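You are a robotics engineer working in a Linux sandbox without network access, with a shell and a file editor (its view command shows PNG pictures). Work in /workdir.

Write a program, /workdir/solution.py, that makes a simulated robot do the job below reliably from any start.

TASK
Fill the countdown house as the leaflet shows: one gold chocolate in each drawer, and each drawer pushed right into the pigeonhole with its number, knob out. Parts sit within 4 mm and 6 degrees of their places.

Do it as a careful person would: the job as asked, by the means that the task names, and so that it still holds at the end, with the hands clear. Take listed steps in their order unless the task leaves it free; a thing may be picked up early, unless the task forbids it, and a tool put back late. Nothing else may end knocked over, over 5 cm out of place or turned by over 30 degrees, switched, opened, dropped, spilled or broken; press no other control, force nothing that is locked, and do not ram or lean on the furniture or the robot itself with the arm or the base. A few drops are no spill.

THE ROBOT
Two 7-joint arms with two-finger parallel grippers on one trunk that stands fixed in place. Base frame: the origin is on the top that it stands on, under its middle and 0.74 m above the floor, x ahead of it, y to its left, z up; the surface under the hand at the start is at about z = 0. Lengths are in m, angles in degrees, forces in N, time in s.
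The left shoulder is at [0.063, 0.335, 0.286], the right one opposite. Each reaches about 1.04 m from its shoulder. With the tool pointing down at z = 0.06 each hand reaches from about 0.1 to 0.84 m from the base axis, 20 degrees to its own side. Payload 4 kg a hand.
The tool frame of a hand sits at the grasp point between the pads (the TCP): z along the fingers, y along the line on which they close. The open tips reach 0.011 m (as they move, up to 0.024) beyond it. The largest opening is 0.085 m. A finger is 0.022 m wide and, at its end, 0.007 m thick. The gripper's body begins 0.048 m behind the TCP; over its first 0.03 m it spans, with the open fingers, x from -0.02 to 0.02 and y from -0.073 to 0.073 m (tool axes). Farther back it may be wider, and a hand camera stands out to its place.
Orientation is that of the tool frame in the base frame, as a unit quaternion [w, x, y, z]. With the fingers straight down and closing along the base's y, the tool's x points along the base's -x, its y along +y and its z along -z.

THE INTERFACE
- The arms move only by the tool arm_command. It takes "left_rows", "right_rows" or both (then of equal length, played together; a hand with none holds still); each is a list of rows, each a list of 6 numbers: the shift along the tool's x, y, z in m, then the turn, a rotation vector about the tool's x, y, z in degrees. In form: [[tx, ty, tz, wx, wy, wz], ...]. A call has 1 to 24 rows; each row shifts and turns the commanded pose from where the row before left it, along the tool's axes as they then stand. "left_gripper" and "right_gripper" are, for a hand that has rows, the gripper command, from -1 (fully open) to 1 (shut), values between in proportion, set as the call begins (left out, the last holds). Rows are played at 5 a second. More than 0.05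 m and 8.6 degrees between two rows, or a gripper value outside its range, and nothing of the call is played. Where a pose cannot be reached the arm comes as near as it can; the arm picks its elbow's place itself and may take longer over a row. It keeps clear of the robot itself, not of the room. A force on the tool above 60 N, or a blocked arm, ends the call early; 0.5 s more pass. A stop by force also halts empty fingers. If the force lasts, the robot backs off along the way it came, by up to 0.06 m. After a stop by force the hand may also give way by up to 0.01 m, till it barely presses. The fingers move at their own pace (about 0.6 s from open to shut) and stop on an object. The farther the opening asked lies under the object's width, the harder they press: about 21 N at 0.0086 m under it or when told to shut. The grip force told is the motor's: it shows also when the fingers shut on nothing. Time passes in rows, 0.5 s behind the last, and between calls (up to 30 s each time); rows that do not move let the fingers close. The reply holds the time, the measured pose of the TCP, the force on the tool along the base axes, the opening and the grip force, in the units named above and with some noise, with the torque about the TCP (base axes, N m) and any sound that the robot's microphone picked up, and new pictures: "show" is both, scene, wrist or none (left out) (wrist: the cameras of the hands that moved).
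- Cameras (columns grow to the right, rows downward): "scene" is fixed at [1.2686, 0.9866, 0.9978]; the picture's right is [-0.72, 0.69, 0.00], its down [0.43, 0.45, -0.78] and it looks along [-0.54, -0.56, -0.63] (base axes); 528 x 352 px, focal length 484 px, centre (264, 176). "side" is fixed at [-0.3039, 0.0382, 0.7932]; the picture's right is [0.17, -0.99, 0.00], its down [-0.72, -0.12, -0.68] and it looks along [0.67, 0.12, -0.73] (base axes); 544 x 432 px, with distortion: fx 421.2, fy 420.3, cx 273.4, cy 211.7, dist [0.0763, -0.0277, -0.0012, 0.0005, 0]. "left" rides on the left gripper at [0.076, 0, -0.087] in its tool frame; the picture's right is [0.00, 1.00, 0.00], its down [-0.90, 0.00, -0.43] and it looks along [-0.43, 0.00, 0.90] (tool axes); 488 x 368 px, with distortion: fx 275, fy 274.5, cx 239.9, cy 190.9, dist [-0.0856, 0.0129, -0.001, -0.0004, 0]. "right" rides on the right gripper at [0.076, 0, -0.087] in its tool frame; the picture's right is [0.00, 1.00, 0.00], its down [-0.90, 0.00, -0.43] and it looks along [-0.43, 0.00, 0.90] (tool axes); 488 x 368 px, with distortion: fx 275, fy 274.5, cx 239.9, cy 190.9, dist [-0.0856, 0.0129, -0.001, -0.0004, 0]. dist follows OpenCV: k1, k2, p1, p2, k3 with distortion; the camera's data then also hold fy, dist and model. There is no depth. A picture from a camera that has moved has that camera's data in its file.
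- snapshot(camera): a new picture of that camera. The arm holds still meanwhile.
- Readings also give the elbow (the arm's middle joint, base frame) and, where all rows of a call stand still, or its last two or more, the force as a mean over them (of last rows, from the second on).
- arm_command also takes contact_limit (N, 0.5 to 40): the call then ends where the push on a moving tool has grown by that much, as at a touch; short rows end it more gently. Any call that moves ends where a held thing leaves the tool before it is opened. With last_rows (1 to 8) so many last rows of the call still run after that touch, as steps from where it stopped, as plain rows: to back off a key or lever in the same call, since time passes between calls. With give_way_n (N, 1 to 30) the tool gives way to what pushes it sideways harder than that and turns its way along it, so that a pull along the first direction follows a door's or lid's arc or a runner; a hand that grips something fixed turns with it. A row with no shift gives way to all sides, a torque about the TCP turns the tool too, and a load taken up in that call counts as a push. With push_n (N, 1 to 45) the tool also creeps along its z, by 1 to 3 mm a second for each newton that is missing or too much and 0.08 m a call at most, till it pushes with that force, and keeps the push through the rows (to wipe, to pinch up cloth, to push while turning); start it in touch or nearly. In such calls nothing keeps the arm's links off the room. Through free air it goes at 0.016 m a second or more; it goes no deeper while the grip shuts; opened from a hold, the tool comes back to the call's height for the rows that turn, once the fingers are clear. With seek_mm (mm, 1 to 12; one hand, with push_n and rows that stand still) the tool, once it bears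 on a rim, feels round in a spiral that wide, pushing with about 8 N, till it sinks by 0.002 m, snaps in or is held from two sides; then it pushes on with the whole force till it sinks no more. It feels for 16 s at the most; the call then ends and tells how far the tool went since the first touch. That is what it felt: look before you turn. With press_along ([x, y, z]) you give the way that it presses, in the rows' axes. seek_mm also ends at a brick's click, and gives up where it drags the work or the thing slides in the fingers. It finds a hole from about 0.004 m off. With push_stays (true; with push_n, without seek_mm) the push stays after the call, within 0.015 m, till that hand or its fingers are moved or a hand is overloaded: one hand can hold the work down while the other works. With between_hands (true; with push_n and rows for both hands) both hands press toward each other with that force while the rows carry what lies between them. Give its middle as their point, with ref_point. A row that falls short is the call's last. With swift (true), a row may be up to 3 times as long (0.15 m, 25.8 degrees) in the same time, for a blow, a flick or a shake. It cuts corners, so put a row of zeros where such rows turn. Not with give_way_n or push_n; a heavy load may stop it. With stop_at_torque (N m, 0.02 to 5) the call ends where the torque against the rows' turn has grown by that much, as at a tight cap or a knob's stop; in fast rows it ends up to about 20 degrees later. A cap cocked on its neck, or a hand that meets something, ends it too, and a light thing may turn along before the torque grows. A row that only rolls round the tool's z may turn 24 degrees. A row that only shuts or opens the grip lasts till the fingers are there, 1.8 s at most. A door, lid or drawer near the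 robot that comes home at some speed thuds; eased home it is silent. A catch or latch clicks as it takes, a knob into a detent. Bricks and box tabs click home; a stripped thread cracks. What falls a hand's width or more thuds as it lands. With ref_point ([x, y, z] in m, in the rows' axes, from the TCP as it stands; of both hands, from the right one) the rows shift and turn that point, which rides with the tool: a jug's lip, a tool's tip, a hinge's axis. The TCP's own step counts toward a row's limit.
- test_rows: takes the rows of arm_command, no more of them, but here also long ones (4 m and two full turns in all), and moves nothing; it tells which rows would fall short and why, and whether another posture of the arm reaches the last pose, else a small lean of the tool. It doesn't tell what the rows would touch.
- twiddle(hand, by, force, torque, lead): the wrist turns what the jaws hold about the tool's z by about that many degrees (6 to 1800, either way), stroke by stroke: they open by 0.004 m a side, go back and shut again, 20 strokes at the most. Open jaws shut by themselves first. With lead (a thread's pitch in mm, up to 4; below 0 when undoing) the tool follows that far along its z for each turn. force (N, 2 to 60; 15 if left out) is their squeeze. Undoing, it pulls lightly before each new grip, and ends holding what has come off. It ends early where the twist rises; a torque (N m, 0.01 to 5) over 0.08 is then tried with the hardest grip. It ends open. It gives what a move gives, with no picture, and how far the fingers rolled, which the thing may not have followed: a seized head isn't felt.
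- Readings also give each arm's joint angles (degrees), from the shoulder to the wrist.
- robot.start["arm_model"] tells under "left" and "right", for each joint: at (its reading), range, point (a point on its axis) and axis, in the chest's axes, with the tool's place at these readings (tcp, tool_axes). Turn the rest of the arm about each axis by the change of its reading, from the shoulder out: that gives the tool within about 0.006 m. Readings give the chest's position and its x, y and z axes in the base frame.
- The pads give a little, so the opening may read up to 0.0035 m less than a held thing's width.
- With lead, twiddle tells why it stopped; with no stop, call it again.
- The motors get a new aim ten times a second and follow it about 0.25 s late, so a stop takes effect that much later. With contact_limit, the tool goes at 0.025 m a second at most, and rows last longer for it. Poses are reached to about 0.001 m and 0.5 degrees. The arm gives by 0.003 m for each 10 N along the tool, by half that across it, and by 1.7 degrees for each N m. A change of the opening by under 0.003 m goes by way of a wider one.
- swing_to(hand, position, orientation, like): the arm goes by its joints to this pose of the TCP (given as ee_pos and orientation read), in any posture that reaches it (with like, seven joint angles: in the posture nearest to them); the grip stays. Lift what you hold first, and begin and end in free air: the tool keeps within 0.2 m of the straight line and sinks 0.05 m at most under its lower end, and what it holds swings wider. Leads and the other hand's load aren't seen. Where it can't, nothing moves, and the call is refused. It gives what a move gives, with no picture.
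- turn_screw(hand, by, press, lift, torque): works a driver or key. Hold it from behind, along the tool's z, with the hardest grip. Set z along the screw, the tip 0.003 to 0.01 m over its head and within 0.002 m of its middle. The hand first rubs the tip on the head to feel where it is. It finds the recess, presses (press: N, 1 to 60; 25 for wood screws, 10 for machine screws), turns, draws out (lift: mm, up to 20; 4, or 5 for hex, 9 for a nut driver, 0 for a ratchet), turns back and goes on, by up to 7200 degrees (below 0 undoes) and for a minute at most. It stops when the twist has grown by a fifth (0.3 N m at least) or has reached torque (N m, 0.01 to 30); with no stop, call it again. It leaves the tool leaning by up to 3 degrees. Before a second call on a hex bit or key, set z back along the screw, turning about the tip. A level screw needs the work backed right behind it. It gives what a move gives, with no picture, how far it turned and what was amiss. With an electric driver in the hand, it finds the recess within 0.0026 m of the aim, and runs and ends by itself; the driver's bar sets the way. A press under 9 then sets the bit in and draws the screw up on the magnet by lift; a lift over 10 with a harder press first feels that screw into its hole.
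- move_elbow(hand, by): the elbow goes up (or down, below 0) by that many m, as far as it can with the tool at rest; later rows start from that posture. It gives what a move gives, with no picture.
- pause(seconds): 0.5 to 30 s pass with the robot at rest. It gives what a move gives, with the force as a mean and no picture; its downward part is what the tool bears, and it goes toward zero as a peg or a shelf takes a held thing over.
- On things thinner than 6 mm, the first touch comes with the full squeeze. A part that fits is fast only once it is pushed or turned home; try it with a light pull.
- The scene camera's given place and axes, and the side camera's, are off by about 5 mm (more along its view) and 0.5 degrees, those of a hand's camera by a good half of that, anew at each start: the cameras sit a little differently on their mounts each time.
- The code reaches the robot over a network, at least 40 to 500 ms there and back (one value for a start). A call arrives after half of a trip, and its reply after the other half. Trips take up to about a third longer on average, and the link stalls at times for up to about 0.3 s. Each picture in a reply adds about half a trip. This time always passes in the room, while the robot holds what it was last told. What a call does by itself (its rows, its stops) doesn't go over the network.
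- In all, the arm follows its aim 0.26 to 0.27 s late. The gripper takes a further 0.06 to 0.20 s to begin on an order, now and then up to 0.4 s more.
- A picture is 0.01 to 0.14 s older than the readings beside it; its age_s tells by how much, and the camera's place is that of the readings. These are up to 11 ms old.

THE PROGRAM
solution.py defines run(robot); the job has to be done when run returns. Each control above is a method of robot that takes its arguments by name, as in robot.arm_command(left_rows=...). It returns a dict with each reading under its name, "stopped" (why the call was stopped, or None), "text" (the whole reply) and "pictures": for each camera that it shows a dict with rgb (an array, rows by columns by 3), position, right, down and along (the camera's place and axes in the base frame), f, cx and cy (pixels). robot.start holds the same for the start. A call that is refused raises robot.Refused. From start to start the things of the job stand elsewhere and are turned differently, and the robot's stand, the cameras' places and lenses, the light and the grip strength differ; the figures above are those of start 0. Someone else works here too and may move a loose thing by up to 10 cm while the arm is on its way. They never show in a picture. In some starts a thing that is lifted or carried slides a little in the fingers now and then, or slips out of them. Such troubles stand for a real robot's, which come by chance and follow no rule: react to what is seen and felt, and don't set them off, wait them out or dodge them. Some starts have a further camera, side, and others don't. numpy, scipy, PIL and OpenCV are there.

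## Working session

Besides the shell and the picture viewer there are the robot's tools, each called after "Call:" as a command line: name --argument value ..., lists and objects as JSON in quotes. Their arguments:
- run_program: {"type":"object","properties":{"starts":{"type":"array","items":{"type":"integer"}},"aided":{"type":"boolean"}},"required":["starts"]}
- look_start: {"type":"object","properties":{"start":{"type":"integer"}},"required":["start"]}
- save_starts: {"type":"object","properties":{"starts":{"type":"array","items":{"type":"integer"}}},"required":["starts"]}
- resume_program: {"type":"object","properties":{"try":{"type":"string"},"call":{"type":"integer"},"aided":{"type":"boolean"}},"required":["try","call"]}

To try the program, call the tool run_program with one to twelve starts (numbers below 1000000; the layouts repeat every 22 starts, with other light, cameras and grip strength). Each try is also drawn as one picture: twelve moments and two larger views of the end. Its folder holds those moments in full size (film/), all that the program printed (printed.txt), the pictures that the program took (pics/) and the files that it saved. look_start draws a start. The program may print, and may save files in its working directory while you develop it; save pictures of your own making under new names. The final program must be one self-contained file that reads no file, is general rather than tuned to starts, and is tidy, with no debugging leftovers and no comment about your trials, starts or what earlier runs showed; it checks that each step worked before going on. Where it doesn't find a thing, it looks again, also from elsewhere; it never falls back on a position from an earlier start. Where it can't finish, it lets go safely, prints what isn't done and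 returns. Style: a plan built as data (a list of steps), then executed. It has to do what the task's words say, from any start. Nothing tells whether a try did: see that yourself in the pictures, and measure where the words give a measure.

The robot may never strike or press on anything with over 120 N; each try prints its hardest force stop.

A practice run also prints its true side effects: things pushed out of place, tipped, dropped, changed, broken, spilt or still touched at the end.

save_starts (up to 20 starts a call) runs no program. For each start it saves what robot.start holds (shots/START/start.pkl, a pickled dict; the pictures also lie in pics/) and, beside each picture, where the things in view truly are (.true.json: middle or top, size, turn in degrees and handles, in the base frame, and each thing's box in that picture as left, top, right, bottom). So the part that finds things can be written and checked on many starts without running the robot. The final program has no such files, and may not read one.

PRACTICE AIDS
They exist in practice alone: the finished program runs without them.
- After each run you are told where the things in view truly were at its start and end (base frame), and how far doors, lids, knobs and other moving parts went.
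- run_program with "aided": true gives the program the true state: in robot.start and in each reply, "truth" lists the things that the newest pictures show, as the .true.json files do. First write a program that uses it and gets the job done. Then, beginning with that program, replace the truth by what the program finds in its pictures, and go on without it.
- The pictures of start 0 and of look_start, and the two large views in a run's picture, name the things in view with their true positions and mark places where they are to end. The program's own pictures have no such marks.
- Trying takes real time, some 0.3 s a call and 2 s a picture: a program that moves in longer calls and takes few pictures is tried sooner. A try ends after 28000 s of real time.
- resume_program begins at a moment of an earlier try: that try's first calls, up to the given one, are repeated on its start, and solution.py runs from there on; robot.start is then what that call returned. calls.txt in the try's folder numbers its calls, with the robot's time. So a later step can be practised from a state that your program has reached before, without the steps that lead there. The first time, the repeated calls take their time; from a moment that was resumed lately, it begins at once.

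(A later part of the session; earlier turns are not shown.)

```bash
cd /workdir; ls; wc -l src/*.py; ls dev | head -100
```

```text
dev
pics
runs
shots
solution.py
src
start0
   196 src/p1_geometry.py
   215 src/p2_things.py
   518 src/p3_vision.py
   189 src/p4_world.py
   237 src/p5_arms.py
   156 src/p6_station.py
   398 src/p7_plans.py
   485 src/p8_job.py
    63 src/p9_run.py
  2457 total
a.png
b.png
c.png
clean.sh
contents.pkl
core.py
core0.py
cr.py
cv.py
debug.py
dims.py
dims2.py
e1.py
e10.py
e11.py
e12.py
e2.py
e3.py
e4.py
e5.py
e6.py
e7.py
e8.py
e9.py
ed.py
fin.py
lg.py
lib0.py
m1.py
m10.py
m11.py
m12.py
m13.py
m14.py
m15.py
m16.py
m2.py
m3.py
m4.py
m5.py
m6.py
m7.py
m8.py
m9.py
mk.sh
mont.py
mounts.pkl
o1.txt
o2.txt
off.py
pm.py
rect.py
rp.py
sh2.py
show.py
src_013
src_018
src_020
src_022
src_023
src_m10
t1.py
t10.py
t11.py
t12.py
t13.py
t14.py
t15.py
t16.py
t17.py
t18.py
t19.py
t2.py
t20.py
t21.py
t22.py
t23.py
t24.py
t25.py
t26.py
t27.py
t28.py
t29.py
t3.py
t30.py
t31.pkl
t31.py
t32.py
t33.py
t34.py
t35.py
t36.py
t37.py
t38.py
t39.py
t4.py
t40.py
t41.py
t5.py
t6.py
```

```bash
cd /workdir; cat src/p1_geometry.py src/p2_things.py
```

```text
"""Fill the countdown house: a chocolate into each drawer, each drawer into its pigeonhole.

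Lengths are in metres and angles in degrees. Poses are 4 x 4 matrices in the base frame.
The house and the drawers have x to the right, y away from their front and z up.
"""
import itertools
import time
from collections import Counter
from contextlib import contextmanager, suppress
from dataclasses import dataclass, replace
from typing import Callable

import cv2
import numpy as np
from scipy.spatial.transform import Rotation

MM = 0.001
UP = np.array([0.0, 0.0, 1.0])
HANDS = ("left", "right")


# ---------------------------------------------------------------- geometry

def turn(x=0.0, y=0.0, z=0.0):
    """The pose that turns by a rotation vector."""
    pose = np.eye(4)
    pose[:3, :3] = cv2.Rodrigues(np.radians([x, y, z], dtype=float))[0]
    return pose


def shift(x=0.0, y=0.0, z=0.0):
    pose = np.eye(4)
    pose[:3, 3] = x, y, z
    return pose


def nudge(six):
    """The pose of a shift in millimetres and a turn in degrees."""
    return shift(*np.asarray(six[:3]) * MM) @ turn(*six[3:])


def six_of(pose):
    return np.r_[pose[:3, 3] / MM, turn_between(np.eye(4), pose)]


def on_table(x, y, yaw):
    return shift(x, y) @ turn(z=yaw)


def inverse(pose):
    out = np.eye(4)
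    out[:3, :3] = pose[:3, :3].T
    out[:3, 3] = -pose[:3, :3].T @ pose[:3, 3]
    return out


def apply(pose, points):
    return np.asarray(points) @ pose[:3, :3].T + pose[:3, 3]


def azimuth_of(direction):
    return np.degrees(np.arctan2(direction[1], direction[0]))


def yaw_of(pose):
    return azimuth_of(pose[:3, 0])


def levelled(pose, point=(0, 0, 0)):
    """The pose set upright on the table, with this point of it kept over the same place."""
    return on_table(*apply(pose, point)[:2], yaw_of(pose)) @ shift(-point[0], -point[1])


def tilt_of(direction):
    """The angle between a direction and the vertical."""
    return np.degrees(np.arccos(np.clip(direction[2], -1, 1)))


def turn_between(a, b):
    """The rotation vector from pose a to pose b, in a's axes."""
    return Rotation.from_matrix(a[:3, :3].T @ b[:3, :3]).as_rotvec(degrees=True)


def apart(a, b):
    """Distance and angle between two poses."""
    return np.linalg.norm(a[:3, 3] - b[:3, 3]), np.linalg.norm(turn_between(a, b))


def blend(a, b, part):
    out = a @ turn(*turn_between(a, b) * part)
    out[:3, 3] = a[:3, 3] + (b[:3, 3] - a[:3, 3]) * part
    return out


def wrap(angle):
    return (angle + 180.0) % 360.0 - 180.0


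def unit(vectors):
    return vectors / (np.linalg.norm(vectors, axis=-1, keepdims=True) + 1e-12)


def raised(pose, height):
    return shift(z=height) @ pose


def spun(pose, middle, angle, axis=UP):
    """The pose turned about a line through its point `middle`."""
    pivot = apply(pose, middle)
    return shift(*pivot) @ turn(*axis * angle) @ shift(*-pivot) @ pose


def between(poses, stride=0.04, angle=8.0):
    """Poses in small steps along straight lines through these, without the first."""
    steps = []
    for a, b in zip(poses, poses[1:]):
        count = int(np.ceil(max(*np.divide(apart(a, b), (stride, angle)), 1e-6)))
        steps += [blend(a, b, (k + 1) / count) for k in range(count)]
    return steps


class Blocks:
    """Boxes, each with its pose and its half sizes."""

    def __init__(self, poses=np.zeros((0, 4, 4)), halves=np.zeros((0, 3))):
        self.poses, self.halves = poses, halves

    def __add__(self, other):
        return Blocks(np.vstack([self.poses, other.poses]), np.vstack([self.halves, other.halves]))

    def at(self, poses):
        """These boxes moved to a pose, or to each of several."""
        poses = np.reshape(poses, (-1, 1, 4, 4))
        return Blocks((poses @ self.poses).reshape(-1, 4, 4), np.tile(self.halves, (len(poses), 1)))

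    def grown(self, margin):
        return Blocks(self.poses, self.halves + margin)

    def corners(self):
        local = self.halves[:, None] * list(itertools.product((-1, 1), repeat=3))
        return local @ self.poses[:, :3, :3].transpose(0, 2, 1) + self.poses[:, None, :3, 3]

    def local(self, points):
        return (np.reshape(points, (1, -1, 3)) - self.poses[:, None, :3, 3]) @ self.poses[:, :3, :3]

    def contain(self, points):
        return (np.abs(self.local(points)) <= self.halves[:, None]).all(axis=2).any(axis=0)

    def hide(self, points, eye):
        """Which of the points lie behind or in a box, seen from `eye`."""
        start, half = self.local(eye), self.halves[:, None] - 0.1 * MM
        way = self.local(points) - start
        way[np.abs(way) < 1e-9] = 1e-9
        one, two = (-half - start) / way, (half - start) / way
        enter, leave = np.minimum(one, two).max(axis=2), np.maximum(one, two).min(axis=2)
        return ((enter < leave) & (enter < 1) & (leave > 0)).any(axis=0)

    def gap(self, other, far=0.03):
        """The least gap between these boxes and the others, up to `far`; below 0 they overlap."""
        over = np.abs(other.local(self.poses[:, :3, 3])) - other.halves[:, None]
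        j, i = np.nonzero(over.max(axis=2) < np.linalg.norm(self.halves, axis=1) + far)
        a, b = self.poses[i, :3, :3], other.poses[j, :3, :3]
        faces = [turned.transpose(0, 2, 1) for turned in (a, b)]
        crossed = np.cross(faces[0][:, :, None], faces[1][:, None]).reshape(-1, 9, 3)
        axes = unit(np.concatenate(faces + [crossed + 1e-6], axis=1))
        offset = (other.poses[j] - self.poses[i])[:, :3, 3:]
        gaps = (np.abs(axes @ offset) - np.abs(axes @ a) @ self.halves[i, :, None]
                - np.abs(axes @ b) @ other.halves[j, :, None])
        return gaps.max(axis=1).min(initial=far)


def boxes(*ranges, frame=np.eye(4)):
    """Blocks from their x, y and z ranges in millimetres, in the axes of `frame`."""
    ranges = np.array(ranges, float) * MM
    return Blocks(np.array([frame @ shift(*middle) for middle in ranges.mean(axis=2)]),
                  np.ptp(ranges, axis=2) / 2)


def post(radius, height):
    """An upright eight-sided block, with its sizes in millimetres."""
    ranges = (-radius, radius), (-0.414 * radius, 0.414 * radius), (0, height)
    return sum((boxes(ranges, frame=turn(z=angle)) for angle in range(0, 180, 45)), Blocks())


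def rod(a, b, radius):
    """An eight-sided block round the line from a to b."""
    along = unit(np.subtract(b, a))
    across = unit(np.cross(along, (0.1, 0.9, 0.2)))
    pose = shift(*a)
    pose[:3, :3] = np.array([across, np.cross(along, across), along]).T
    return post(radius / MM, np.linalg.norm(np.subtract(b, a)) / MM).at(pose)


NOTHING = Blocks()


# ---------------------------------------------------------------- the things

# The leaflet's order, which is that of the numbers on drawers and pigeonholes.
COLOURS = ("red", "orange", "yellow", "green", "teal", "blue", "purple", "pink")

# Ranges of: hue from, hue to, least and most saturation, least brightness.
PAINT = {
    "red": [(-6, 15, 0.36, 1, 0.10)], "orange": [(17, 38, 0.45, 1, 0.15)],
    "yellow": [(40, 66, 0.38, 1, 0.15)], "green": [(102, 138, 0.29, 1, 0.06)],
    "teal": [(155, 198, 0.27, 1, 0.06)], "blue": [(205, 240, 0.25, 1, 0.07)],
    "purple": [(250, 300, 0.20, 1, 0.06)],
    "pink": [(-36, -3, 0.15, 0.62, 0.22), (-40, -17, 0.3, 1, 0.10)],
    "gold": [(24, 54, 0.45, 1, 0.12)], "wood": [(24, 54, 0.22, 0.66, 0.18)],
    "navy": [(180, 250, 0.10, 1, 0.04)], "white": [(-180, 180, 0, 0.22, 0.50)],
    "table": [(66, 160, 0.10, 0.29, 0.20)],
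}
TABLE_TINT = np.array([0.885, 1, 0.83], np.float32)     # the colours are balanced on the table


def chain(*corners):
    return list(zip(corners, corners[1:]))


def mirrored(edges):
    return list(edges) + [tuple((-x, y, z) for x, y, z in edge) for edge in edges]


def grid(xs, ys, zs, frame=np.eye(4)):
    return apply(frame, np.array(list(itertools.product(xs, ys, zs)), float) * MM)


class Shape:
    """A thing's blocks, points along its edges, and points of known paint on its surface."""

    def __init__(self, blocks, middle, edges, spacing, painted):
        self.blocks, self.painted, self.middle = blocks, painted, np.array(middle) * MM
        points, ways = [], []
        for a, b in np.array(edges, float) * MM:
            count = max(1, int(np.linalg.norm(b - a) / (spacing * MM)))
            points += [a + (b - a) * (k + 1) / (count + 1) for k in range(count)]
            ways += [unit(b - a)] * count
        self.points, self.ways = np.array(points), np.array(ways)

    def edges(self, eye):
        """The edge points that show from `eye`, and the directions of their edges."""
        seen = ~self.blocks.hide(self.points, eye)
        return self.points[seen], self.ways[seen]

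    def paints(self, eye):
        return [(paint, points[~self.blocks.hide(points, eye)]) for paint, points in self.painted]

    def lowest(self, pose):
        return self.blocks.at(pose).corners()[..., 2].min()

    def resting(self, pose, floor=0.0):
        """The pose moved up or down till the thing touches the floor."""
        return raised(pose, floor - self.lowest(pose))


class Chocolate(Shape):
    """A cylinder with a dome: its edges are its outline and the rim of its base."""

    PROFILE = np.array([(11.7, 0), (11.9, 11), (11.4, 12.6), (10.5, 14), (9.3, 15.5), (7.8, 17),
                        (6.1, 18.3), (4.3, 19.5), (1.8, 20.7)]) * MM        # radii and heights
    CIRCLE = np.array([turn(z=angle)[:3, 0] for angle in range(0, 360, 10)])

    def __init__(self):
        self.middle = np.array([0, 0, 10]) * MM
        self.painted = [("gold", self.CIRCLE[::3] * 8.5 * MM + self.middle)]
        self.blocks = post(11.1, 14) + boxes(((-7, 7), (-7, 7), (14, 21)))

    def edges(self, eye):
        ray = unit(self.middle - eye)
        across = unit(np.cross(ray, (1.0, 0.01, 0.0)))
        outward = self.CIRCLE[:, :1] * across + self.CIRCLE[:, 1:2] * np.cross(ray, across)
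        rings = unit(outward * (1, 1, 0))[:, None] * self.PROFILE[:, :1] + UP * self.PROFILE[:, 1:]
        outermost = (rings * outward[:, None]).sum(axis=2).argmax(axis=1)
        rim = self.CIRCLE[(self.CIRCLE @ ray < -0.2) & (ray[2] > 0.2)]
        return (np.vstack([rings[np.arange(len(rings)), outermost], rim * self.PROFILE[0, 0]]),
                np.vstack([np.cross(ray, outward), np.cross(UP, rim)]))

    def paints(self, eye):
        return self.painted

    def lowest(self, pose):
        radii, heights = self.PROFILE.T
        return pose[2, 3] + (heights * pose[2, 2] - radii * np.hypot(*pose[2, :2])).min()

    def width_at(self, height):
        return 2 * np.interp(height, self.PROFILE[:, 1], self.PROFILE[:, 0])

    def height_at(self, width):
        return np.interp(width / 2, *self.PROFILE[:0:-1].T)


# A drawer's origin is the middle of its front's lower edge.
DRAWER_WIDTH, DRAWER_LENGTH, DRAWER_HEIGHT, KNOB_WIDTH = 50 * MM, 57 * MM, 37 * MM, 14 * MM
INSIDE = np.array([22.2, 25.6]) * MM        # from its middle to its walls
CHOCOLATE_PLACE = shift(0, 28.5 * MM, 3.5 * MM)


def drawer_shape(colour):
    out, inner, top, rim = 24.8, 22.2, 40.3, 36.4
    blocks = boxes(((-out, out), (0, 2.8), (0, top)), ((-out, out), (54.1, 56.9), (0, rim)),
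                   ((-out, -inner), (0, 56.9), (0, rim)), ((inner, out), (0, 56.9), (0, rim)),
                   ((-out, out), (0, 56.9), (0, 3.2)), ((-6.5, 6.5), (-18, 0), (8.5, 21.5)))
    edges = [((-out, y, z), (out, y, z)) for y, z in ((0, top), (0, 0), (56.9, rim), (56.9, 0))]
    edges += [((-inner, y, z), (inner, y, z)) for y, z in ((2.8, top), (54.1, rim), (54.1, 3.2))]
    edges += mirrored(chain((out, 5, rim), (out, 56.9, rim), (out, 56.9, 0), (out, 0, 0),
                            (out, 0, top)) + [((inner, 5, rim), (inner, 54.1, rim))])
    body = np.vstack([grid((-23.5, 23.5), (8, 22, 36, 50), (rim,)),
                      grid((-15, 0, 15), (1.5,), (top,)), grid((-15, 0, 15), (55.5,), (rim,)),
                      grid((-out, -inner, inner, out), (9, 29, 48), (9, 28)),
                      grid((-17, 17), (0, 2.8, 54.1, 56.9), (9, 28)),
                      grid((-17, 17), (9, 29, 48), (0,))])
    knob = np.vstack([grid((-3, 3), (-10, -14), (8.5, 21.5)), grid((-3, 3), (-18,), (12, 18)),
                      grid((-6.5, 6.5), (-10, -14), (12, 18))])
    return Shape(blocks, (0, 28.5, 19), edges, 5, [(colour, body), ("wood", knob)])


# The house's origin is the middle of its plinth's underside.
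HOUSE_FRONT, HOLE_PITCH, HOLE_FLOORS, HOLE_HEIGHT = -50.5, 58, (85, 35), 45


def pigeonhole(colour):
    """Where a drawer sits in the house when it is right in."""
    row, column = divmod(COLOURS.index(colour), 4)
    return shift((column - 1.5) * HOLE_PITCH * MM, HOUSE_FRONT * MM, HOLE_FLOORS[row] * MM)


def in_hole(hole, out, up=0.0):
    """A drawer that stands so many millimetres out of a pigeonhole and above its floor."""
    return hole @ shift(0, -out * MM, up * MM)


def protrusion(hole, drawer):
    return -(inverse(hole) @ drawer)[1, 3] / MM


def house_shape():
    front, back, ridge, slope, eaves = HOUSE_FRONT, 12.4, 216.7, 0.63, 131.2
    blocks = boxes(((-132.7, 132.7), (front - 0.5, 53.4), (0, 34.8)),
                   ((-118.5, 118.5), (front - 0.7, back), (80, 84.7)),
                   ((-118.5, 118.5), (front, back), (129.3, 135)),
                   ((-118.5, 118.5), (back - 5, back), (35, 135)),
                   ((-80, 80), (front, back), (135, 160)), ((-40, 40), (front, back), (160, 186)))
    edges, roof = [], []
    for wall in np.arange(-2, 3) * HOLE_PITCH:
        blocks += boxes(((wall - 2.8, wall + 2.8), (front, back), (35, 130)))
        edges += [((wall + side, front, z + 2), (wall + side, front, z + HOLE_HEIGHT))
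                  for side in (-2.85, 2.85) for z in HOLE_FLOORS]
    for middle in (np.arange(4) - 1.5) * HOLE_PITCH:
        edges += [((middle - 27, front - y, z), (middle + 27, front - y, z))
                  for y, z in ((0.8, 80), (0.8, 84.7), (0, 129.3), (0, 135))]
    for side in (-1, 1):
        frame = shift(z=ridge * MM) @ turn(y=side * np.degrees(np.arctan(slope)))
        blocks += boxes(((0, side * 155), (front - 3.3, back + 2), (-5, 0)), frame=frame)
        roof.append(grid(side * np.linspace(10, 145, 7), (front + 4, -19, back - 4), (0,), frame))
    low = ridge - eaves * slope
    edges += mirrored(chain((0, front - 3.3, ridge), (eaves, front - 3.3, low),
                            (eaves, back + 2, low), (0, back + 2, ridge))
                      + [((0, front - 3.3, ridge - 6), (128, front - 3.3, ridge - 6 - 128 * slope))]
                      + chain((0, front - 0.5, 0), (132.7, front - 0.5, 0), (132.7, front - 0.5, 34.8),
                              (132.7, 53.4, 34.8), (0, 53.4, 34.8)))
    wood = np.vstack([grid(np.linspace(-120, 120, 7), (front - 0.5, 53.4), (10, 25)),
                      grid(np.linspace(-120, 120, 7), (30, 45), (35,)),
                      grid((-133, 133), (-35, 0, 35), (10, 25)),
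                      grid((-119, 119), (-35, 0), (55, 100))])
    gable = np.vstack([grid((-75, 75), (front,), (141, 150)), grid((-45, 45), (front,), (160,)),
                       grid((-20, 20), (front,), (183,))])
    return Shape(blocks, (0, -18, 100), edges, 9,
                 [("red", np.vstack(roof)), ("wood", wood), ("navy", gable)])


def leaflet_shape():
    """A card that leans back on a foot; its origin is the middle of its lower edge."""
    lean = turn(x=-30)
    corners = grid((-210, 210), (0,), (0, 297), lean)[[0, 1, 3, 2, 0]] / MM
    margin = np.vstack([grid((-204, 204), (0,), np.linspace(15, 285, 10), lean),
                        grid(np.linspace(-190, 190, 10), (0,), (4, 292), lean)])
    plan = grid(np.linspace(105, 185, 5), (0,), (25, 35), lean)
    blocks = (boxes(((-210, 210), (0, 25), (12, 297)), frame=lean)
              + boxes(((-210, 210), (20, 184), (0, 25)), ((-210, 210), (90, 184), (0, 140))))
    return Shape(blocks, (0, 75, 130), chain(*corners), 15, [("white", margin), ("red", plan)])


TRAY_FLOOR = 4 * MM
CHOCOLATE = Chocolate()
SHAPES = {colour: drawer_shape(colour) for colour in COLOURS}
DRAWER = SHAPES["red"]
SHAPES.update(house=house_shape(), leaflet=leaflet_shape(), chocolate=CHOCOLATE)
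TIPPED_CHOCOLATE = [CHOCOLATE.resting(turn(x=angle)) for angle in (90, 126)]    # how it can lie

# The hand, in its tool frame.
CAMERA = shift(0.076, 0, -0.0866) @ turn(y=-25.5) @ turn(z=90)
HAND_BODY = boxes(((-58, -30), (-24, 24), (-120, -79)), ((64, 100), (-17, 17), (-114, -80)),
                  ((30, 82), (-48, 48), (-170, -138)), ((-38, 38), (-38, 38), (-170, -92)))


def fingertip(opening):
    """How far the fingertips reach beyond the tool point."""
    return np.sqrt(0.057 ** 2 - (opening / 2 - 0.005) ** 2) - 0.0326


def fingers(opening):
    tip, pad = fingertip(opening) / MM, opening / 2 / MM
    ranges = [((-11, 11), (pad, pad + 7), (tip - 37, tip)),
              ((-7.5, 7.5), (pad + 7, pad + 13), (tip - 37, tip - 6)),
              ((-14, 14), (pad, pad + 17), (tip - 50, tip - 37)),
              ((-15, 15), (pad / 2, pad + 31), (tip - 62, tip - 43)),
              ((-18, 18), (0, pad / 2 + 52), (-56, -44)),
              ((-20, 20), (0, pad / 4 + 63), (-92, -56))]
    return boxes(*[(x, np.multiply(side, y), z) for x, y, z in ranges for side in (-1, 1)])
```

```bash
cd /workdir; cat src/p3_vision.py
```

```text
# ---------------------------------------------------------------- pictures

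def camera_pose(picture):
    pose = shift(*picture["position"])
    axes = np.array([picture["right"], picture["down"], picture["along"]], float).T
    pose[:3, :3] = Rotation.from_matrix(axes).as_matrix()
    return pose


class View:
    """A picture and its camera. `mount` corrects the camera's given place."""

    def __init__(self, picture, mount=np.eye(4), opening=None):
        self.given = camera_pose(picture)
        self.pose = self.given @ mount
        self.doubt = 0.008 if opening is None else 0.0      # a fixed camera is placed roughly
        self.focal = np.array([picture["f"], picture.get("fy", picture["f"])], float)
        self.centre = np.array([picture["cx"], picture["cy"]], float)
        self.lens = np.array(picture.get("dist", np.zeros(5)), float)
        self.image = cv2.GaussianBlur(np.asarray(picture["rgb"], np.float32), (0, 0), 0.6)
        self.hsv = cv2.cvtColor(self.image / 255, cv2.COLOR_RGB2HSV)
        table = self.image[self.matching("table")]
        if len(table) > 5000:
            tint = np.median(table, axis=0)
            self.hsv = cv2.cvtColor(self.image * (TABLE_TINT * tint[1] / tint / 255), cv2.COLOR_RGB2HSV)
        self.cache = {}
        clear = np.zeros(self.image.shape[:2], np.uint8)
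        clear[3:-3, 3:-3] = 1
        for corners in fingers(opening).corners() if opening is not None else ():
            pixels = self.pixels(apply(inverse(CAMERA @ mount), corners))
            outline = cv2.convexHull(pixels.round().astype(np.int32))
            cv2.fillConvexPoly(clear, outline, 0)
            cv2.polylines(clear, [outline], True, 0, 9)
        self.clear = clear.astype(np.float32)

    @property
    def eye(self):
        return self.pose[:3, 3]

    def pixels(self, points):
        """Project points given in the camera's axes."""
        flat = np.clip(points[..., :2] / np.maximum(points[..., 2:], 1e-3), -1.4, 1.4)
        x, y = flat[..., 0], flat[..., 1]
        k1, k2, p1, p2, k3 = self.lens
        r2 = x * x + y * y
        gain = 1 + r2 * (k1 + r2 * (k2 + r2 * k3))
        bent = np.stack([x * gain + 2 * p1 * x * y + p2 * (r2 + 2 * x * x),
                         y * gain + p1 * (r2 + 2 * y * y) + 2 * p2 * x * y], axis=-1)
        return bent * self.focal + self.centre

    def project(self, points):
        return self.pixels(apply(inverse(self.pose), points))

    def at_height(self, pixels, height):
        """Where the rays through these pixels meet a level plane."""
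        pixels = (np.reshape(pixels, (-1, 1, 2)) - self.centre) / self.focal
        flat = cv2.undistortPoints(pixels, np.eye(3), self.lens)[:, 0]
        rays = np.c_[flat, np.ones(len(flat))] @ self.pose[:3, :3].T
        return self.eye + rays * ((height - self.eye[2]) / np.minimum(rays[:, 2:], -1e-3))

    def scale(self, point):
        """Pixels per metre at a point."""
        return self.focal[0] / max(apply(inverse(self.pose), point)[2], 0.02)

    @staticmethod
    def read(image, pixels):
        columns = np.clip(np.rint(pixels[..., 0]), 0, image.shape[1] - 1).astype(int)
        rows = np.clip(np.rint(pixels[..., 1]), 0, image.shape[0] - 1).astype(int)
        return image[rows, columns]

    def shows(self, points, hiders=NOTHING):
        """Which of the points lie in the picture, clear of the fingers and of these blocks."""
        return (self.read(self.clear, self.project(points)) > 0) & ~hiders.hide(points, self.eye)

    def matching(self, name):
        hue, saturation, value = np.moveaxis(self.hsv, -1, 0)
        return np.any([((hue - low) % 360 <= high - low) & (value >= light)
                       & (saturation >= least) & (saturation <= most)
                       for low, high, least, most, light in PAINT[name]], axis=0)

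    def paint(self, name):
        if name not in self.cache:
            allowed = self.clear - self.paint("table") if name == "white" else self.clear
            self.cache[name] = allowed * self.matching(name)
        return self.cache[name]

    def patches(self, name, height):
        """Outline, middle and area of each patch of a paint, taken to lie at this height."""
        mask = cv2.morphologyEx(self.paint(name), cv2.MORPH_CLOSE, np.ones((3, 3))).astype(np.uint8)
        for outline in cv2.findContours(mask, cv2.RETR_EXTERNAL, cv2.CHAIN_APPROX_SIMPLE)[0]:
            moments = cv2.moments(cv2.convexHull(outline))
            if moments["m00"] >= 12:
                pixel = np.array([moments["m10"], moments["m01"]]) / moments["m00"]
                middle = self.at_height(pixel, height)[0]
                if np.linalg.norm(middle[:2]) < 1.15:
                    yield outline, middle, cv2.contourArea(outline) / self.scale(middle) ** 2

    def blobs(self, name, height, least, most):
        """Middles of the patches of a paint with an area in this range, largest first."""
        found = [(area, middle) for _, middle, area in self.patches(name, height) if least <= area <= most]
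        return [middle for _, middle in sorted(found, key=lambda blob: -blob[0])]

    def discs(self, name, height, least, most):
        """Middles of the round patches of a paint with a radius in this range, even where they touch."""
        mask, found = np.zeros(self.clear.shape, np.uint8), []
        for outline, _, area in self.patches(name, height):
            single = area < np.pi * most ** 2
            cv2.drawContours(mask, [cv2.convexHull(outline) if single else outline], 0, 1, cv2.FILLED)
        depth = cv2.GaussianBlur(cv2.distanceTransform(mask, cv2.DIST_L2, 5), (0, 0), 0.7)
        peaks = np.argwhere((depth > 1.5) & (depth >= cv2.dilate(depth, np.ones((5, 5)))))
        for row, column in sorted(peaks, key=lambda peak: -depth[tuple(peak)]):
            middle = self.at_height((column, row), height)[0]
            if (least <= (depth[row, column] + 0.5) / self.scale(middle) <= most
                    and all(np.linalg.norm(middle - other) > 2 * least for other in found)):
                found.append(middle)
        return found

    def edge_maps(self, blur):
        """How strong an edge is at each pixel, for eight directions of its normal."""
        level = max(0, int(round(2 * np.log2(max(blur, 0.7) / 0.7))))
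        if level not in self.cache:
            sigma = 0.7 * 2 ** (level / 2)
            smooth = cv2.GaussianBlur(np.sqrt(self.image + 10), (0, 0), sigma)
            gx, gy = (cv2.Sobel(smooth, cv2.CV_32F, *way) * np.float32((sigma + 0.5) / 8)
                      for way in ((1, 0), (0, 1)))
            xx, xy, yy = (np.einsum("ijk,ijk->ij", a, b) for a, b in ((gx, gx), (gx, gy), (gy, gy)))
            across = [np.sqrt(np.abs(xx * np.cos(a) ** 2 + xy * np.sin(2 * a) + yy * np.sin(a) ** 2),
                              dtype=np.float32) for a in np.arange(8) * np.pi / 8]
            maps = np.maximum(np.array(across) - np.roll(across, 4, axis=0), 0)
            self.cache[level] = maps / (maps + 0.8) * self.clear
        return self.cache[level]

    def edge_strengths(self, pixels, normals, blur):
        maps = self.edge_maps(blur)
        way = np.rint(np.arctan2(normals[:, 1], normals[:, 0]) / np.pi * 8).astype(int) % 8
        pixels = np.clip(np.rint(pixels), 0, (maps.shape[2] - 1, maps.shape[1] - 1)).astype(int)
        return maps[way, pixels[..., 1], pixels[..., 0]]

    def normals(self, points, ways):
        pixels = self.project(points)
        along = unit(self.project(points + ways * MM) - pixels)
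        return pixels, along[:, ::-1] * (1, -1)

    def nearest_edges(self, pixels, normals, reach):
        """The offset along each normal to a strong edge close by, and that edge's strength."""
        offsets = np.arange(-reach - 1, reach + 1.01, 0.25)
        profile = 0
        for aside in (-1.5, 0, 1.5):
            line = (pixels + normals[:, ::-1] * (aside, -aside))[:, None]
            line = (line + normals[:, None] * offsets[:, None]).astype(np.float32)
            profile = profile + cv2.remap(self.image, line[..., 0], line[..., 1], cv2.INTER_CUBIC,
                                          borderMode=cv2.BORDER_REPLICATE) / 3
        slope = np.linalg.norm(profile[:, 4:] - profile[:, :-4], axis=-1)
        before, here, after, offsets = slope[:, :-2], slope[:, 1:-1], slope[:, 2:], offsets[3:-3]
        merit = ((here >= before) & (here > after)) * here * np.exp(-(offsets / reach) ** 2)
        best = np.arange(len(merit)), merit.argmax(axis=1)
        bend = np.minimum(before[best] - 2 * here[best] + after[best], -1e-6)
        found = offsets[best[1]] + 0.125 * np.clip((before[best] - after[best]) / bend, -1, 1)
        return found, here[best] * (merit[best] > 0)


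# ---------------------------------------------------------------- fitting shapes to pictures

LEVEL = (20, 20, 0, 0, 0, 20)       # how freely a pose may change, in mm and degrees
FREE = (20,) * 6
SNUG = (1.5, 1.5, 1.5, 0.15, 0.15, 0.15)
FAINT = 4.0                         # the weakest edge that counts, in grey levels per pixel


class Sighting:
    """A shape's edge points at a pose, paired with the edges that a picture shows there."""

    def __init__(self, view, shape, pose, reach, hiders=NOTHING):
        points, ways = shape.edges(apply(inverse(pose), view.eye))
        seen = view.shows(apply(pose, points), hiders)
        self.view, self.points, self.share = view, points[seen], seen.mean()
        self.pixels = self.normals = np.zeros((0, 2))
        self.offsets = self.weights = np.zeros(0)
        self.length = 5 * MM * np.linalg.norm(np.cross(
            ways[seen], unit(apply(inverse(pose), view.eye) - self.points)), axis=1).sum()
        if seen.any():
            self.pixels, self.normals = view.normals(apply(pose, self.points),
                                                     ways[seen] @ pose[:3, :3].T)
            self.offsets, strength = view.nearest_edges(self.pixels, self.normals, reach)
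            self.weights = (strength > FAINT) * np.minimum(strength / 20, 1)

    def misfit(self, pose, camera):
        pixels = self.view.pixels(apply(inverse(camera) @ pose, self.points))
        return (((pixels - self.pixels) * self.normals).sum(axis=1) - self.offsets) * self.weights

    def support(self):
        """The share of the edge points in sight that have an edge right at them."""
        return ((np.abs(self.offsets) < 1.0) & (self.weights > 0)).sum() / max(len(self.points), 8)


def solve(misfit, values, freedom):
    """Robust least squares; `freedom` tells how far from zero each value is likely to be."""
    values, freedom = np.array(values, float), np.array(freedom, float)
    free = np.flatnonzero(freedom)
    errors = misfit(values)
    slopes = np.array([(misfit(values + step) - errors) / 0.01
                       for step in np.eye(len(values))[free] * 0.01]).T
    prior, change = 1 / freedom[free] ** 2, np.zeros(len(free))
    for width in (3.0, 1.5, 0.8, 0.5, 0.5):
        weighted = slopes.T / (1 + ((errors + slopes @ change) / width) ** 2)
        change = -np.linalg.solve(weighted @ slopes + np.diag(prior),
                                  weighted @ errors + prior * values[free])
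    values[free] += change
    return values


def refine(views, shape, pose, hiders=NOTHING, freedom=LEVEL, pivot=None, guess=None):
    """Move a pose, in the axes of `pivot`, till the shape's edges lie on those of the pictures."""
    pivot = shift(*pose[:3, 3]) if pivot is None else pivot

    def moved(six):
        return pivot @ nudge(six) @ inverse(pivot) @ pose

    def misfit(six):
        return np.concatenate([sighting.misfit(moved(six), sighting.view.pose) for sighting in sightings])

    six = np.zeros(6) if guess is None else six_of(inverse(pivot) @ guess @ inverse(pose) @ pivot)
    for reach in (3, 2, 1.5, 1.5):
        sightings = [Sighting(view, shape, moved(six), reach, hiders) for view in views]
        if sum(len(sighting.points) for sighting in sightings) < 8:
            break
        six = solve(misfit, six, freedom)
    return moved(six)


def paint_counts(view, shape, pose, moves, hiders=NOTHING):
    """For each paint of a shape and each move of it, how many points have it and how many show."""
    counts = []
    for name, points in shape.paints(apply(inverse(pose), view.eye)):
        points = apply(pose, points)
        pixels = view.project(points[~hiders.hide(points, view.eye)] + moves[:, None])
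        counts.append([view.read(image, pixels).sum(axis=1) for image in (view.paint(name), view.clear)])
    return np.swapaxes(counts, 0, 1)


def paint_merit(hits, seen):
    shares = (hits + 1) / (seen + 2.5)
    return 0.7 * shares[0] + 0.3 * shares[1:].sum(axis=0)


def best_move(view, shape, pose, step, count, hiders=NOTHING, plane=np.eye(4), paint=1.4):
    """Slide a pose over a grid in the x and y of `plane`; the best score and the pose that has it."""
    moves = grid(*[np.arange(-count, count + 1) * step / MM] * 2, (0,)) @ plane[:3, :3].T
    points, ways = shape.edges(apply(inverse(pose), view.eye))
    thin = max(1, len(points) // 70)
    points, ways = apply(pose, points[::thin]), ways[::thin] @ pose[:3, :3].T
    strengths = view.edge_strengths(view.project(points + moves[:, None]), view.normals(points, ways)[1],
                                    0.45 * step * view.scale(pose[:3, 3]))
    scores = (2 * strengths.mean(axis=1)
              + paint * paint_merit(*paint_counts(view, shape, pose, moves, hiders)))
    return scores.max(), shift(*moves[scores.argmax()]) @ pose


class Find:
    """A pose of a shape, and how well a picture bears it out."""

    def __init__(self, view, shape, pose, hiders=NOTHING):
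        sighting = Sighting(view, shape, pose, 1.5, hiders)
        self.pose, self.share, self.support = pose, sighting.share, sighting.support()
        hits, seen = paint_counts(view, shape, pose, np.zeros((1, 3)), hiders)[..., 0]
        self.paint = hits.sum() / max(seen.sum(), 4)
        self.merit = self.support + paint_merit(hits, seen)
        # between slants, the pose counts for more that accounts for more of the edges
        self.weight = ((2 * self.support - 1) * sighting.length / 0.3
                       + 2 * paint_merit(hits, seen) + 0.1 * pose[2, 2])

    def holds(self, support=0.65, share=0.6):
        return self.support >= support and self.share >= share and self.paint >= 0.55


def search(view, shape, poses, step, count, spin, hiders=NOTHING, keep=4):
    """The best find near any of these poses, which lie `spin` degrees apart."""
    rough = sorted((best_move(view, shape, pose, step, count, hiders) for pose in poses),
                   key=lambda tried: -tried[0])
    kept = []
    for _, pose in rough:
        if len(kept) < keep and all(apart(pose, other)[1] > 2.5 * spin for other in kept):
            kept.append(pose)
    finds = []
    for pose in kept:
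        for part in (0.4, 0.16):
            pose = max((best_move(view, shape, spun(pose, shape.middle, k * part * spin), part * step,
                                  2, hiders) for k in (-1, 0, 1)), key=lambda tried: tried[0])[1]
        finds.append(Find(view, shape, refine([view], shape, pose, hiders), hiders))
    return max(finds, key=lambda find: find.merit)


def all_round(place, middle, spin, rest=np.eye(4)):
    """Poses that put the point `middle` of a thing resting so over a place, at every yaw."""
    x, y, _ = apply(rest, middle)
    return [on_table(*place[:2], yaw) @ shift(-x, -y) @ rest for yaw in range(0, 360, spin)]


def best_of(finds, *limits):
    finds = [find for find in finds if find.holds(*limits)]
    return max(finds, key=lambda find: find.merit) if finds else None


# The height and area of a large thing's red patch, and the point of the thing below it.
LANDMARKS = {"house": (0.17, 0.0035, 0.05, (0, -0.018, 0)),
             "leaflet": (0.03, 0.0008, 0.008, (0.145, 0.018, 0))}


def find_landmark(view, name, hiders=NOTHING):
    height, least, most, middle = LANDMARKS[name]
    finds = [search(view, SHAPES[name], all_round(place, middle, 6), 0.011, 6, 6, hiders)
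             for place in view.blobs("red", height, least, most)[:4]]
    return best_of(finds, 0.5, 0.45)


def find_drawer(view, colour, hiders):
    finds = [search(view, SHAPES[colour], all_round(place, DRAWER.middle, 10), 0.004, 3, 10, hiders)
             for place in view.blobs(colour, 0.024, 0.0005, 0.008)[:3]
             if not hiders.hide(place, view.eye)[0]]
    return best_of(finds)


def poses_within(outlines, place):
    """Poses of a drawer, at any slant, whose outlines in some views are much like these."""
    ways, random = CHOCOLATE.CIRCLE[::2, :2], np.random.default_rng(0)
    corners = grid((-24.8, 24.8), (0, 56.9), (0, 38)) - DRAWER.middle

    def misfit(turns, middles):
        points = middles[:, None] + corners @ turns.as_matrix().transpose(0, 2, 1)
        return np.hstack([(view.project(points) @ ways.T).max(axis=1) - (outline[:, 0] @ ways.T).max(axis=0)
                          for view, outline in outlines.items()]) - 0.5

    around = misfit(Rotation.identity(4), place + np.eye(4, 3) * MM)
    moves = np.linalg.pinv(around[:3] - around[3]) * MM

    def fitted(turns, middles):
        for _ in range(3):
            middles = middles - misfit(turns, middles) @ moves
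        return turns, middles, np.abs(misfit(turns, middles)).mean(axis=1)

    turns, middles, errors = fitted(Rotation.from_quat(random.normal(size=(3000, 4))), place[None])
    kept, quaternions = [], turns.as_quat()
    for index in np.argsort(errors)[:600]:
        if len(kept) < 48 and (np.abs(quaternions[kept] @ quaternions[index]) < 0.98).all():
            kept.append(index)
    for spread in (6, 3, 2, 1):
        kept = np.repeat(kept, 20)
        changes = random.normal(0, spread, (len(kept), 3)) * (np.arange(len(kept)) % 20 > 0)[:, None]
        turns, middles, errors = fitted(Rotation.from_rotvec(changes, degrees=True) * turns[kept],
                                        middles[kept])
        kept = errors.reshape(-1, 20).argmin(axis=1) + np.arange(0, len(kept), 20)
    return [shift(*middles[index]) @ turn(*turns[int(index)].as_rotvec(degrees=True))
            @ shift(*-DRAWER.middle) for index in kept]


def find_fallen(views, colour, place, hiders, guesses):
    """The pose of a drawer that may lie, lean or stand on something about a place, or None."""
    shape, outlines, poses = SHAPES[colour], {}, list(guesses)
    for view in views:
        patches = [(area, outline) for outline, middle, area in view.patches(colour, place[2])
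                   if area > 0.0006 and np.linalg.norm(middle - place) < 0.06
                   and not hiders.hide(middle, view.eye)[0]]
        if patches:
            outlines[view] = max(patches, key=lambda patch: patch[0])[1]
            poses += poses_within({view: outlines[view]}, place)[:12] if len(views) > 1 else []
    if not outlines:
        return None
    poses += poses_within(outlines, place)

    def fitted(pose):
        pose = refine(views, shape, pose, hiders, FREE, pose @ shift(*shape.middle))
        finds = [Find(view, shape, refine([view], shape, pose, hiders, (1, 1, 1, 0, 0, 0)), hiders)
                 for view in outlines]
        return sum(find.weight for find in finds) - 9 * (shape.lowest(pose) < -0.006), pose, finds

    for keep in (4, 2, 1):
        best = sorted(map(fitted, poses), key=lambda fit: -fit[0])[:keep]
        poses = [pose for _, pose, _ in best]
        poses += [spun(pose, shape.middle, angle, axis) for pose in poses for angle in (7, -7, 180)
                  for axis in pose[:3, :3].T]
    _, pose, finds = best[0]
    if tilt_of(pose[:3, 2]) < 4 and abs((apply(pose, shape.middle) - shape.middle)[2]) < 3 * MM:
        pose = levelled(pose, shape.middle)
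    return pose if best_of(finds, 0.7, 0.5) else None


def find_lying(view, colour, pose, hiders):
    """A drawer that isn't upright, close to where it was last seen."""
    shape = SHAPES[colour]
    guesses = pose, best_move(view, shape, pose, 0.002, 4, hiders)[1]
    return max((Find(view, shape, refine([view], shape, pose, hiders, (4, 4, 1, 1, 1, 2),
                                         shift(*apply(pose, shape.middle)), guess), hiders)
                for guess in guesses), key=lambda find: find.merit)


def find_again(view, name, pose, hiders=NOTHING, turns=(0,)):
    """The best find close to where a thing was last seen."""
    step, spin = (0.004, 8) if name in COLOURS else (0.008, 3)
    poses = [spun(pose, SHAPES[name].middle, angle + k * spin) for angle in turns for k in (-1, 0, 1)]
    return search(view, SHAPES[name], poses, step, 4, spin, hiders, len(turns))


def find_unplaced(view, shape, pose, hiders):
    """The best find close to a pose, for a camera whose place along its view is in doubt."""
    starts = [shift(*view.pose[:3, 2] * depth * MM) @ pose for depth in (0, -5, 5, -10, 10)]
    return max((Find(view, shape, refine([view], shape, start, hiders, (20, 20, 20, 0, 0, 20)), hiders)
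                for start in starts), key=lambda find: find.support)


def find_held(view, shape, pose, tool):
    """A thing in the fingers, which may have slid and turned a little between the pads."""
    pads = tool @ shift(z=0.015) @ turn(x=90)
    freedom, angles = (4, 4, 2, 3, 3, 6), range(-12, 13, 3)
    if shape is CHOCOLATE:
        freedom, angles = (2.5, 2.5, 1, 0, 0, 0), (0,)
    rough = sorted((best_move(view, shape, pads @ turn(z=angle) @ inverse(pads) @ pose, 0.0015, 4,
                              plane=pads, paint=0) for angle in angles), key=lambda tried: -tried[0])
    finds = [Find(view, shape, refine([view], shape, pose, NOTHING, freedom, pads, guess))
             for guess in [pose] + [guess for _, guess in rough[:4]]]
    return max(finds, key=lambda find: find.support - np.dot(apart(find.pose, pose), (8, 0.004)))


def find_chocolate(view, place, hiders):
    """The chocolate over a place: upright, unless a close picture fits it far better lying."""
    pose = best_move(view, CHOCOLATE, shift(*place), 0.0015, 4, hiders)[1]
    finds = [Find(view, CHOCOLATE, refine([view], CHOCOLATE, pose, hiders, (20, 20, 0, 0, 0, 0)), hiders)]
    if finds[0].support < 0.88 and finds[0].share > 0.9 and view.scale(place) > 1100:
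        finds += [search(view, CHOCOLATE, all_round(place, CHOCOLATE.middle, 20, raised(rest, place[2])),
                         0.0015, 3, 20, hiders, 3) for rest in TIPPED_CHOCOLATE]
    return max(finds, key=lambda find: find.support + 0.1 * (find is finds[0]))


class Contents:
    """What a picture shows in a drawer: a chocolate glints, and its outline tells its place."""

    def __init__(self, view, drawer, hiders=NOTHING):
        window = view.clear.copy()
        for height in (35, 41):
            mouth = view.project(grid((-20.5, 20.5), (4.5, 52.5), (height,), drawer))[[0, 1, 3, 2]]
            window *= cv2.fillConvexPoly(np.zeros_like(window), mouth.round().astype(np.int32), 1)

        def shown(points):
            return view.read(window, view.project(points)) * ~hiders.hide(points, view.eye).reshape(
                points.shape[:-1])

        middle = drawer @ CHOCOLATE_PLACE
        moves = grid(np.arange(-10, 10.1), np.arange(-13, 13.1), (0,)) @ drawer[:3, :3].T
        domes = apply(middle, UP * 0.018) + moves
        self.share = shown(domes).mean()
        shade = np.log(view.image[..., 1] + 25)
        size = 2 * int(0.006 * view.scale(drawer[:3, 3])) + 1
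        glints = cv2.morphologyEx(shade, cv2.MORPH_TOPHAT, np.ones((size, size))) * window
        self.glint = glints.max()
        spot = view.at_height(cv2.minMaxLoc(glints)[3], domes[0, 2])
        moves = moves[np.argsort(np.linalg.norm(domes - spot, axis=1))[:200]]
        points, ways = CHOCOLATE.edges(apply(inverse(middle), view.eye))
        points = apply(middle, points)
        normals = view.normals(points, ways @ drawer[:3, :3].T)[1]
        seen = shown(points + moves[:, None])
        strengths = view.edge_strengths(view.project(points + moves[:, None]), normals, 0.7)
        scores = (strengths * seen).sum(axis=1) / (seen.sum(axis=1) + 4)
        self.outline = scores.max()
        self.pose = inverse(drawer) @ shift(*moves[scores >= 0.95 * scores.max()].mean(axis=0)) @ middle
        slant = tilt_of(unit(view.eye - middle[:3, 3]))
        self.doubt = (1 + (slant / 15) ** 2) / view.scale(middle[:3, 3]) / max(self.share, 0.1) ** 2
        self.full = self.share > 0.6 and self.glint > 0.7 and self.outline > 0.26
        self.empty = self.share > 0.9 and self.glint < 0.5


def find_chocolates(view, hiders=NOTHING):
    """Poses of the loose chocolates in sight, on the tray or on the table."""
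    poses = []
    for place in view.discs("gold", 0.014, 0.008, 0.015):
        around = view.project(grid((-20, 0, 20), (-20, 0, 20), (0,)) + place * (1, 1, 0))
        white, table = (view.read(view.paint(name), around).sum() for name in ("white", "table"))
        if white + table >= 3 and not hiders.hide(place, view.eye)[0]:
            find = find_chocolate(view, np.r_[place[:2], TRAY_FLOOR * (white >= table)], hiders)
            if find.holds(0.6, 0.7):
                poses.append(find.pose)
    return poses


def find_protrusion(view, colour, house, hiders=NOTHING):
    """By how many millimetres a drawer stands out of its pigeonhole; None if it isn't seen there."""
    hole, hiders = house @ pigeonhole(colour), hiders + SHAPES["house"].blocks.at(house)
    finds = {out: Find(view, SHAPES[colour], in_hole(hole, out), hiders) for out in range(-1, 42)}
    out = max(finds, key=lambda out: finds[out].merit)
    return out if finds[out].holds(0.6, 0.1) else None


def calibrate(seen):
    """A hand camera's place on its mount, from (view, name, pose, hiders) of things on the table."""
    start = {name: levelled(pose) for _, name, pose, _ in seen}
    views = list(dict.fromkeys(view for view, *_ in seen))
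    freedom = (4, 4, 8, 0.4, 0.4, 0.4) + (1, 1, 1, 0.1, 0.1, 0.1) * len(views) + LEVEL * len(start)
    values = np.zeros(len(freedom))

    def placed(values):
        mount, *moves = map(nudge, values.reshape(-1, 6))
        return ({view: view.given @ mount @ move for view, move in zip(views, moves)},
                {name: start[name] @ move for name, move in zip(start, moves[len(views):])})

    def misfit(values):
        cameras, poses = placed(values)
        return np.concatenate([sighting.misfit(poses[name], cameras[sighting.view])
                               for name, sighting in sightings])

    for _ in range(3):
        sightings = [(name, Sighting(view, SHAPES[name], pose, 1.5, hiders))
                     for view, name, pose, hiders in seen]
        values = solve(misfit, solve(misfit, values, freedom), freedom)
        cameras, poses = placed(values)
        for view in views:
            view.pose = cameras[view]
        seen = [(view, name, poses[name], hiders) for view, name, _, hiders in seen]
    return nudge(values[:6])
```

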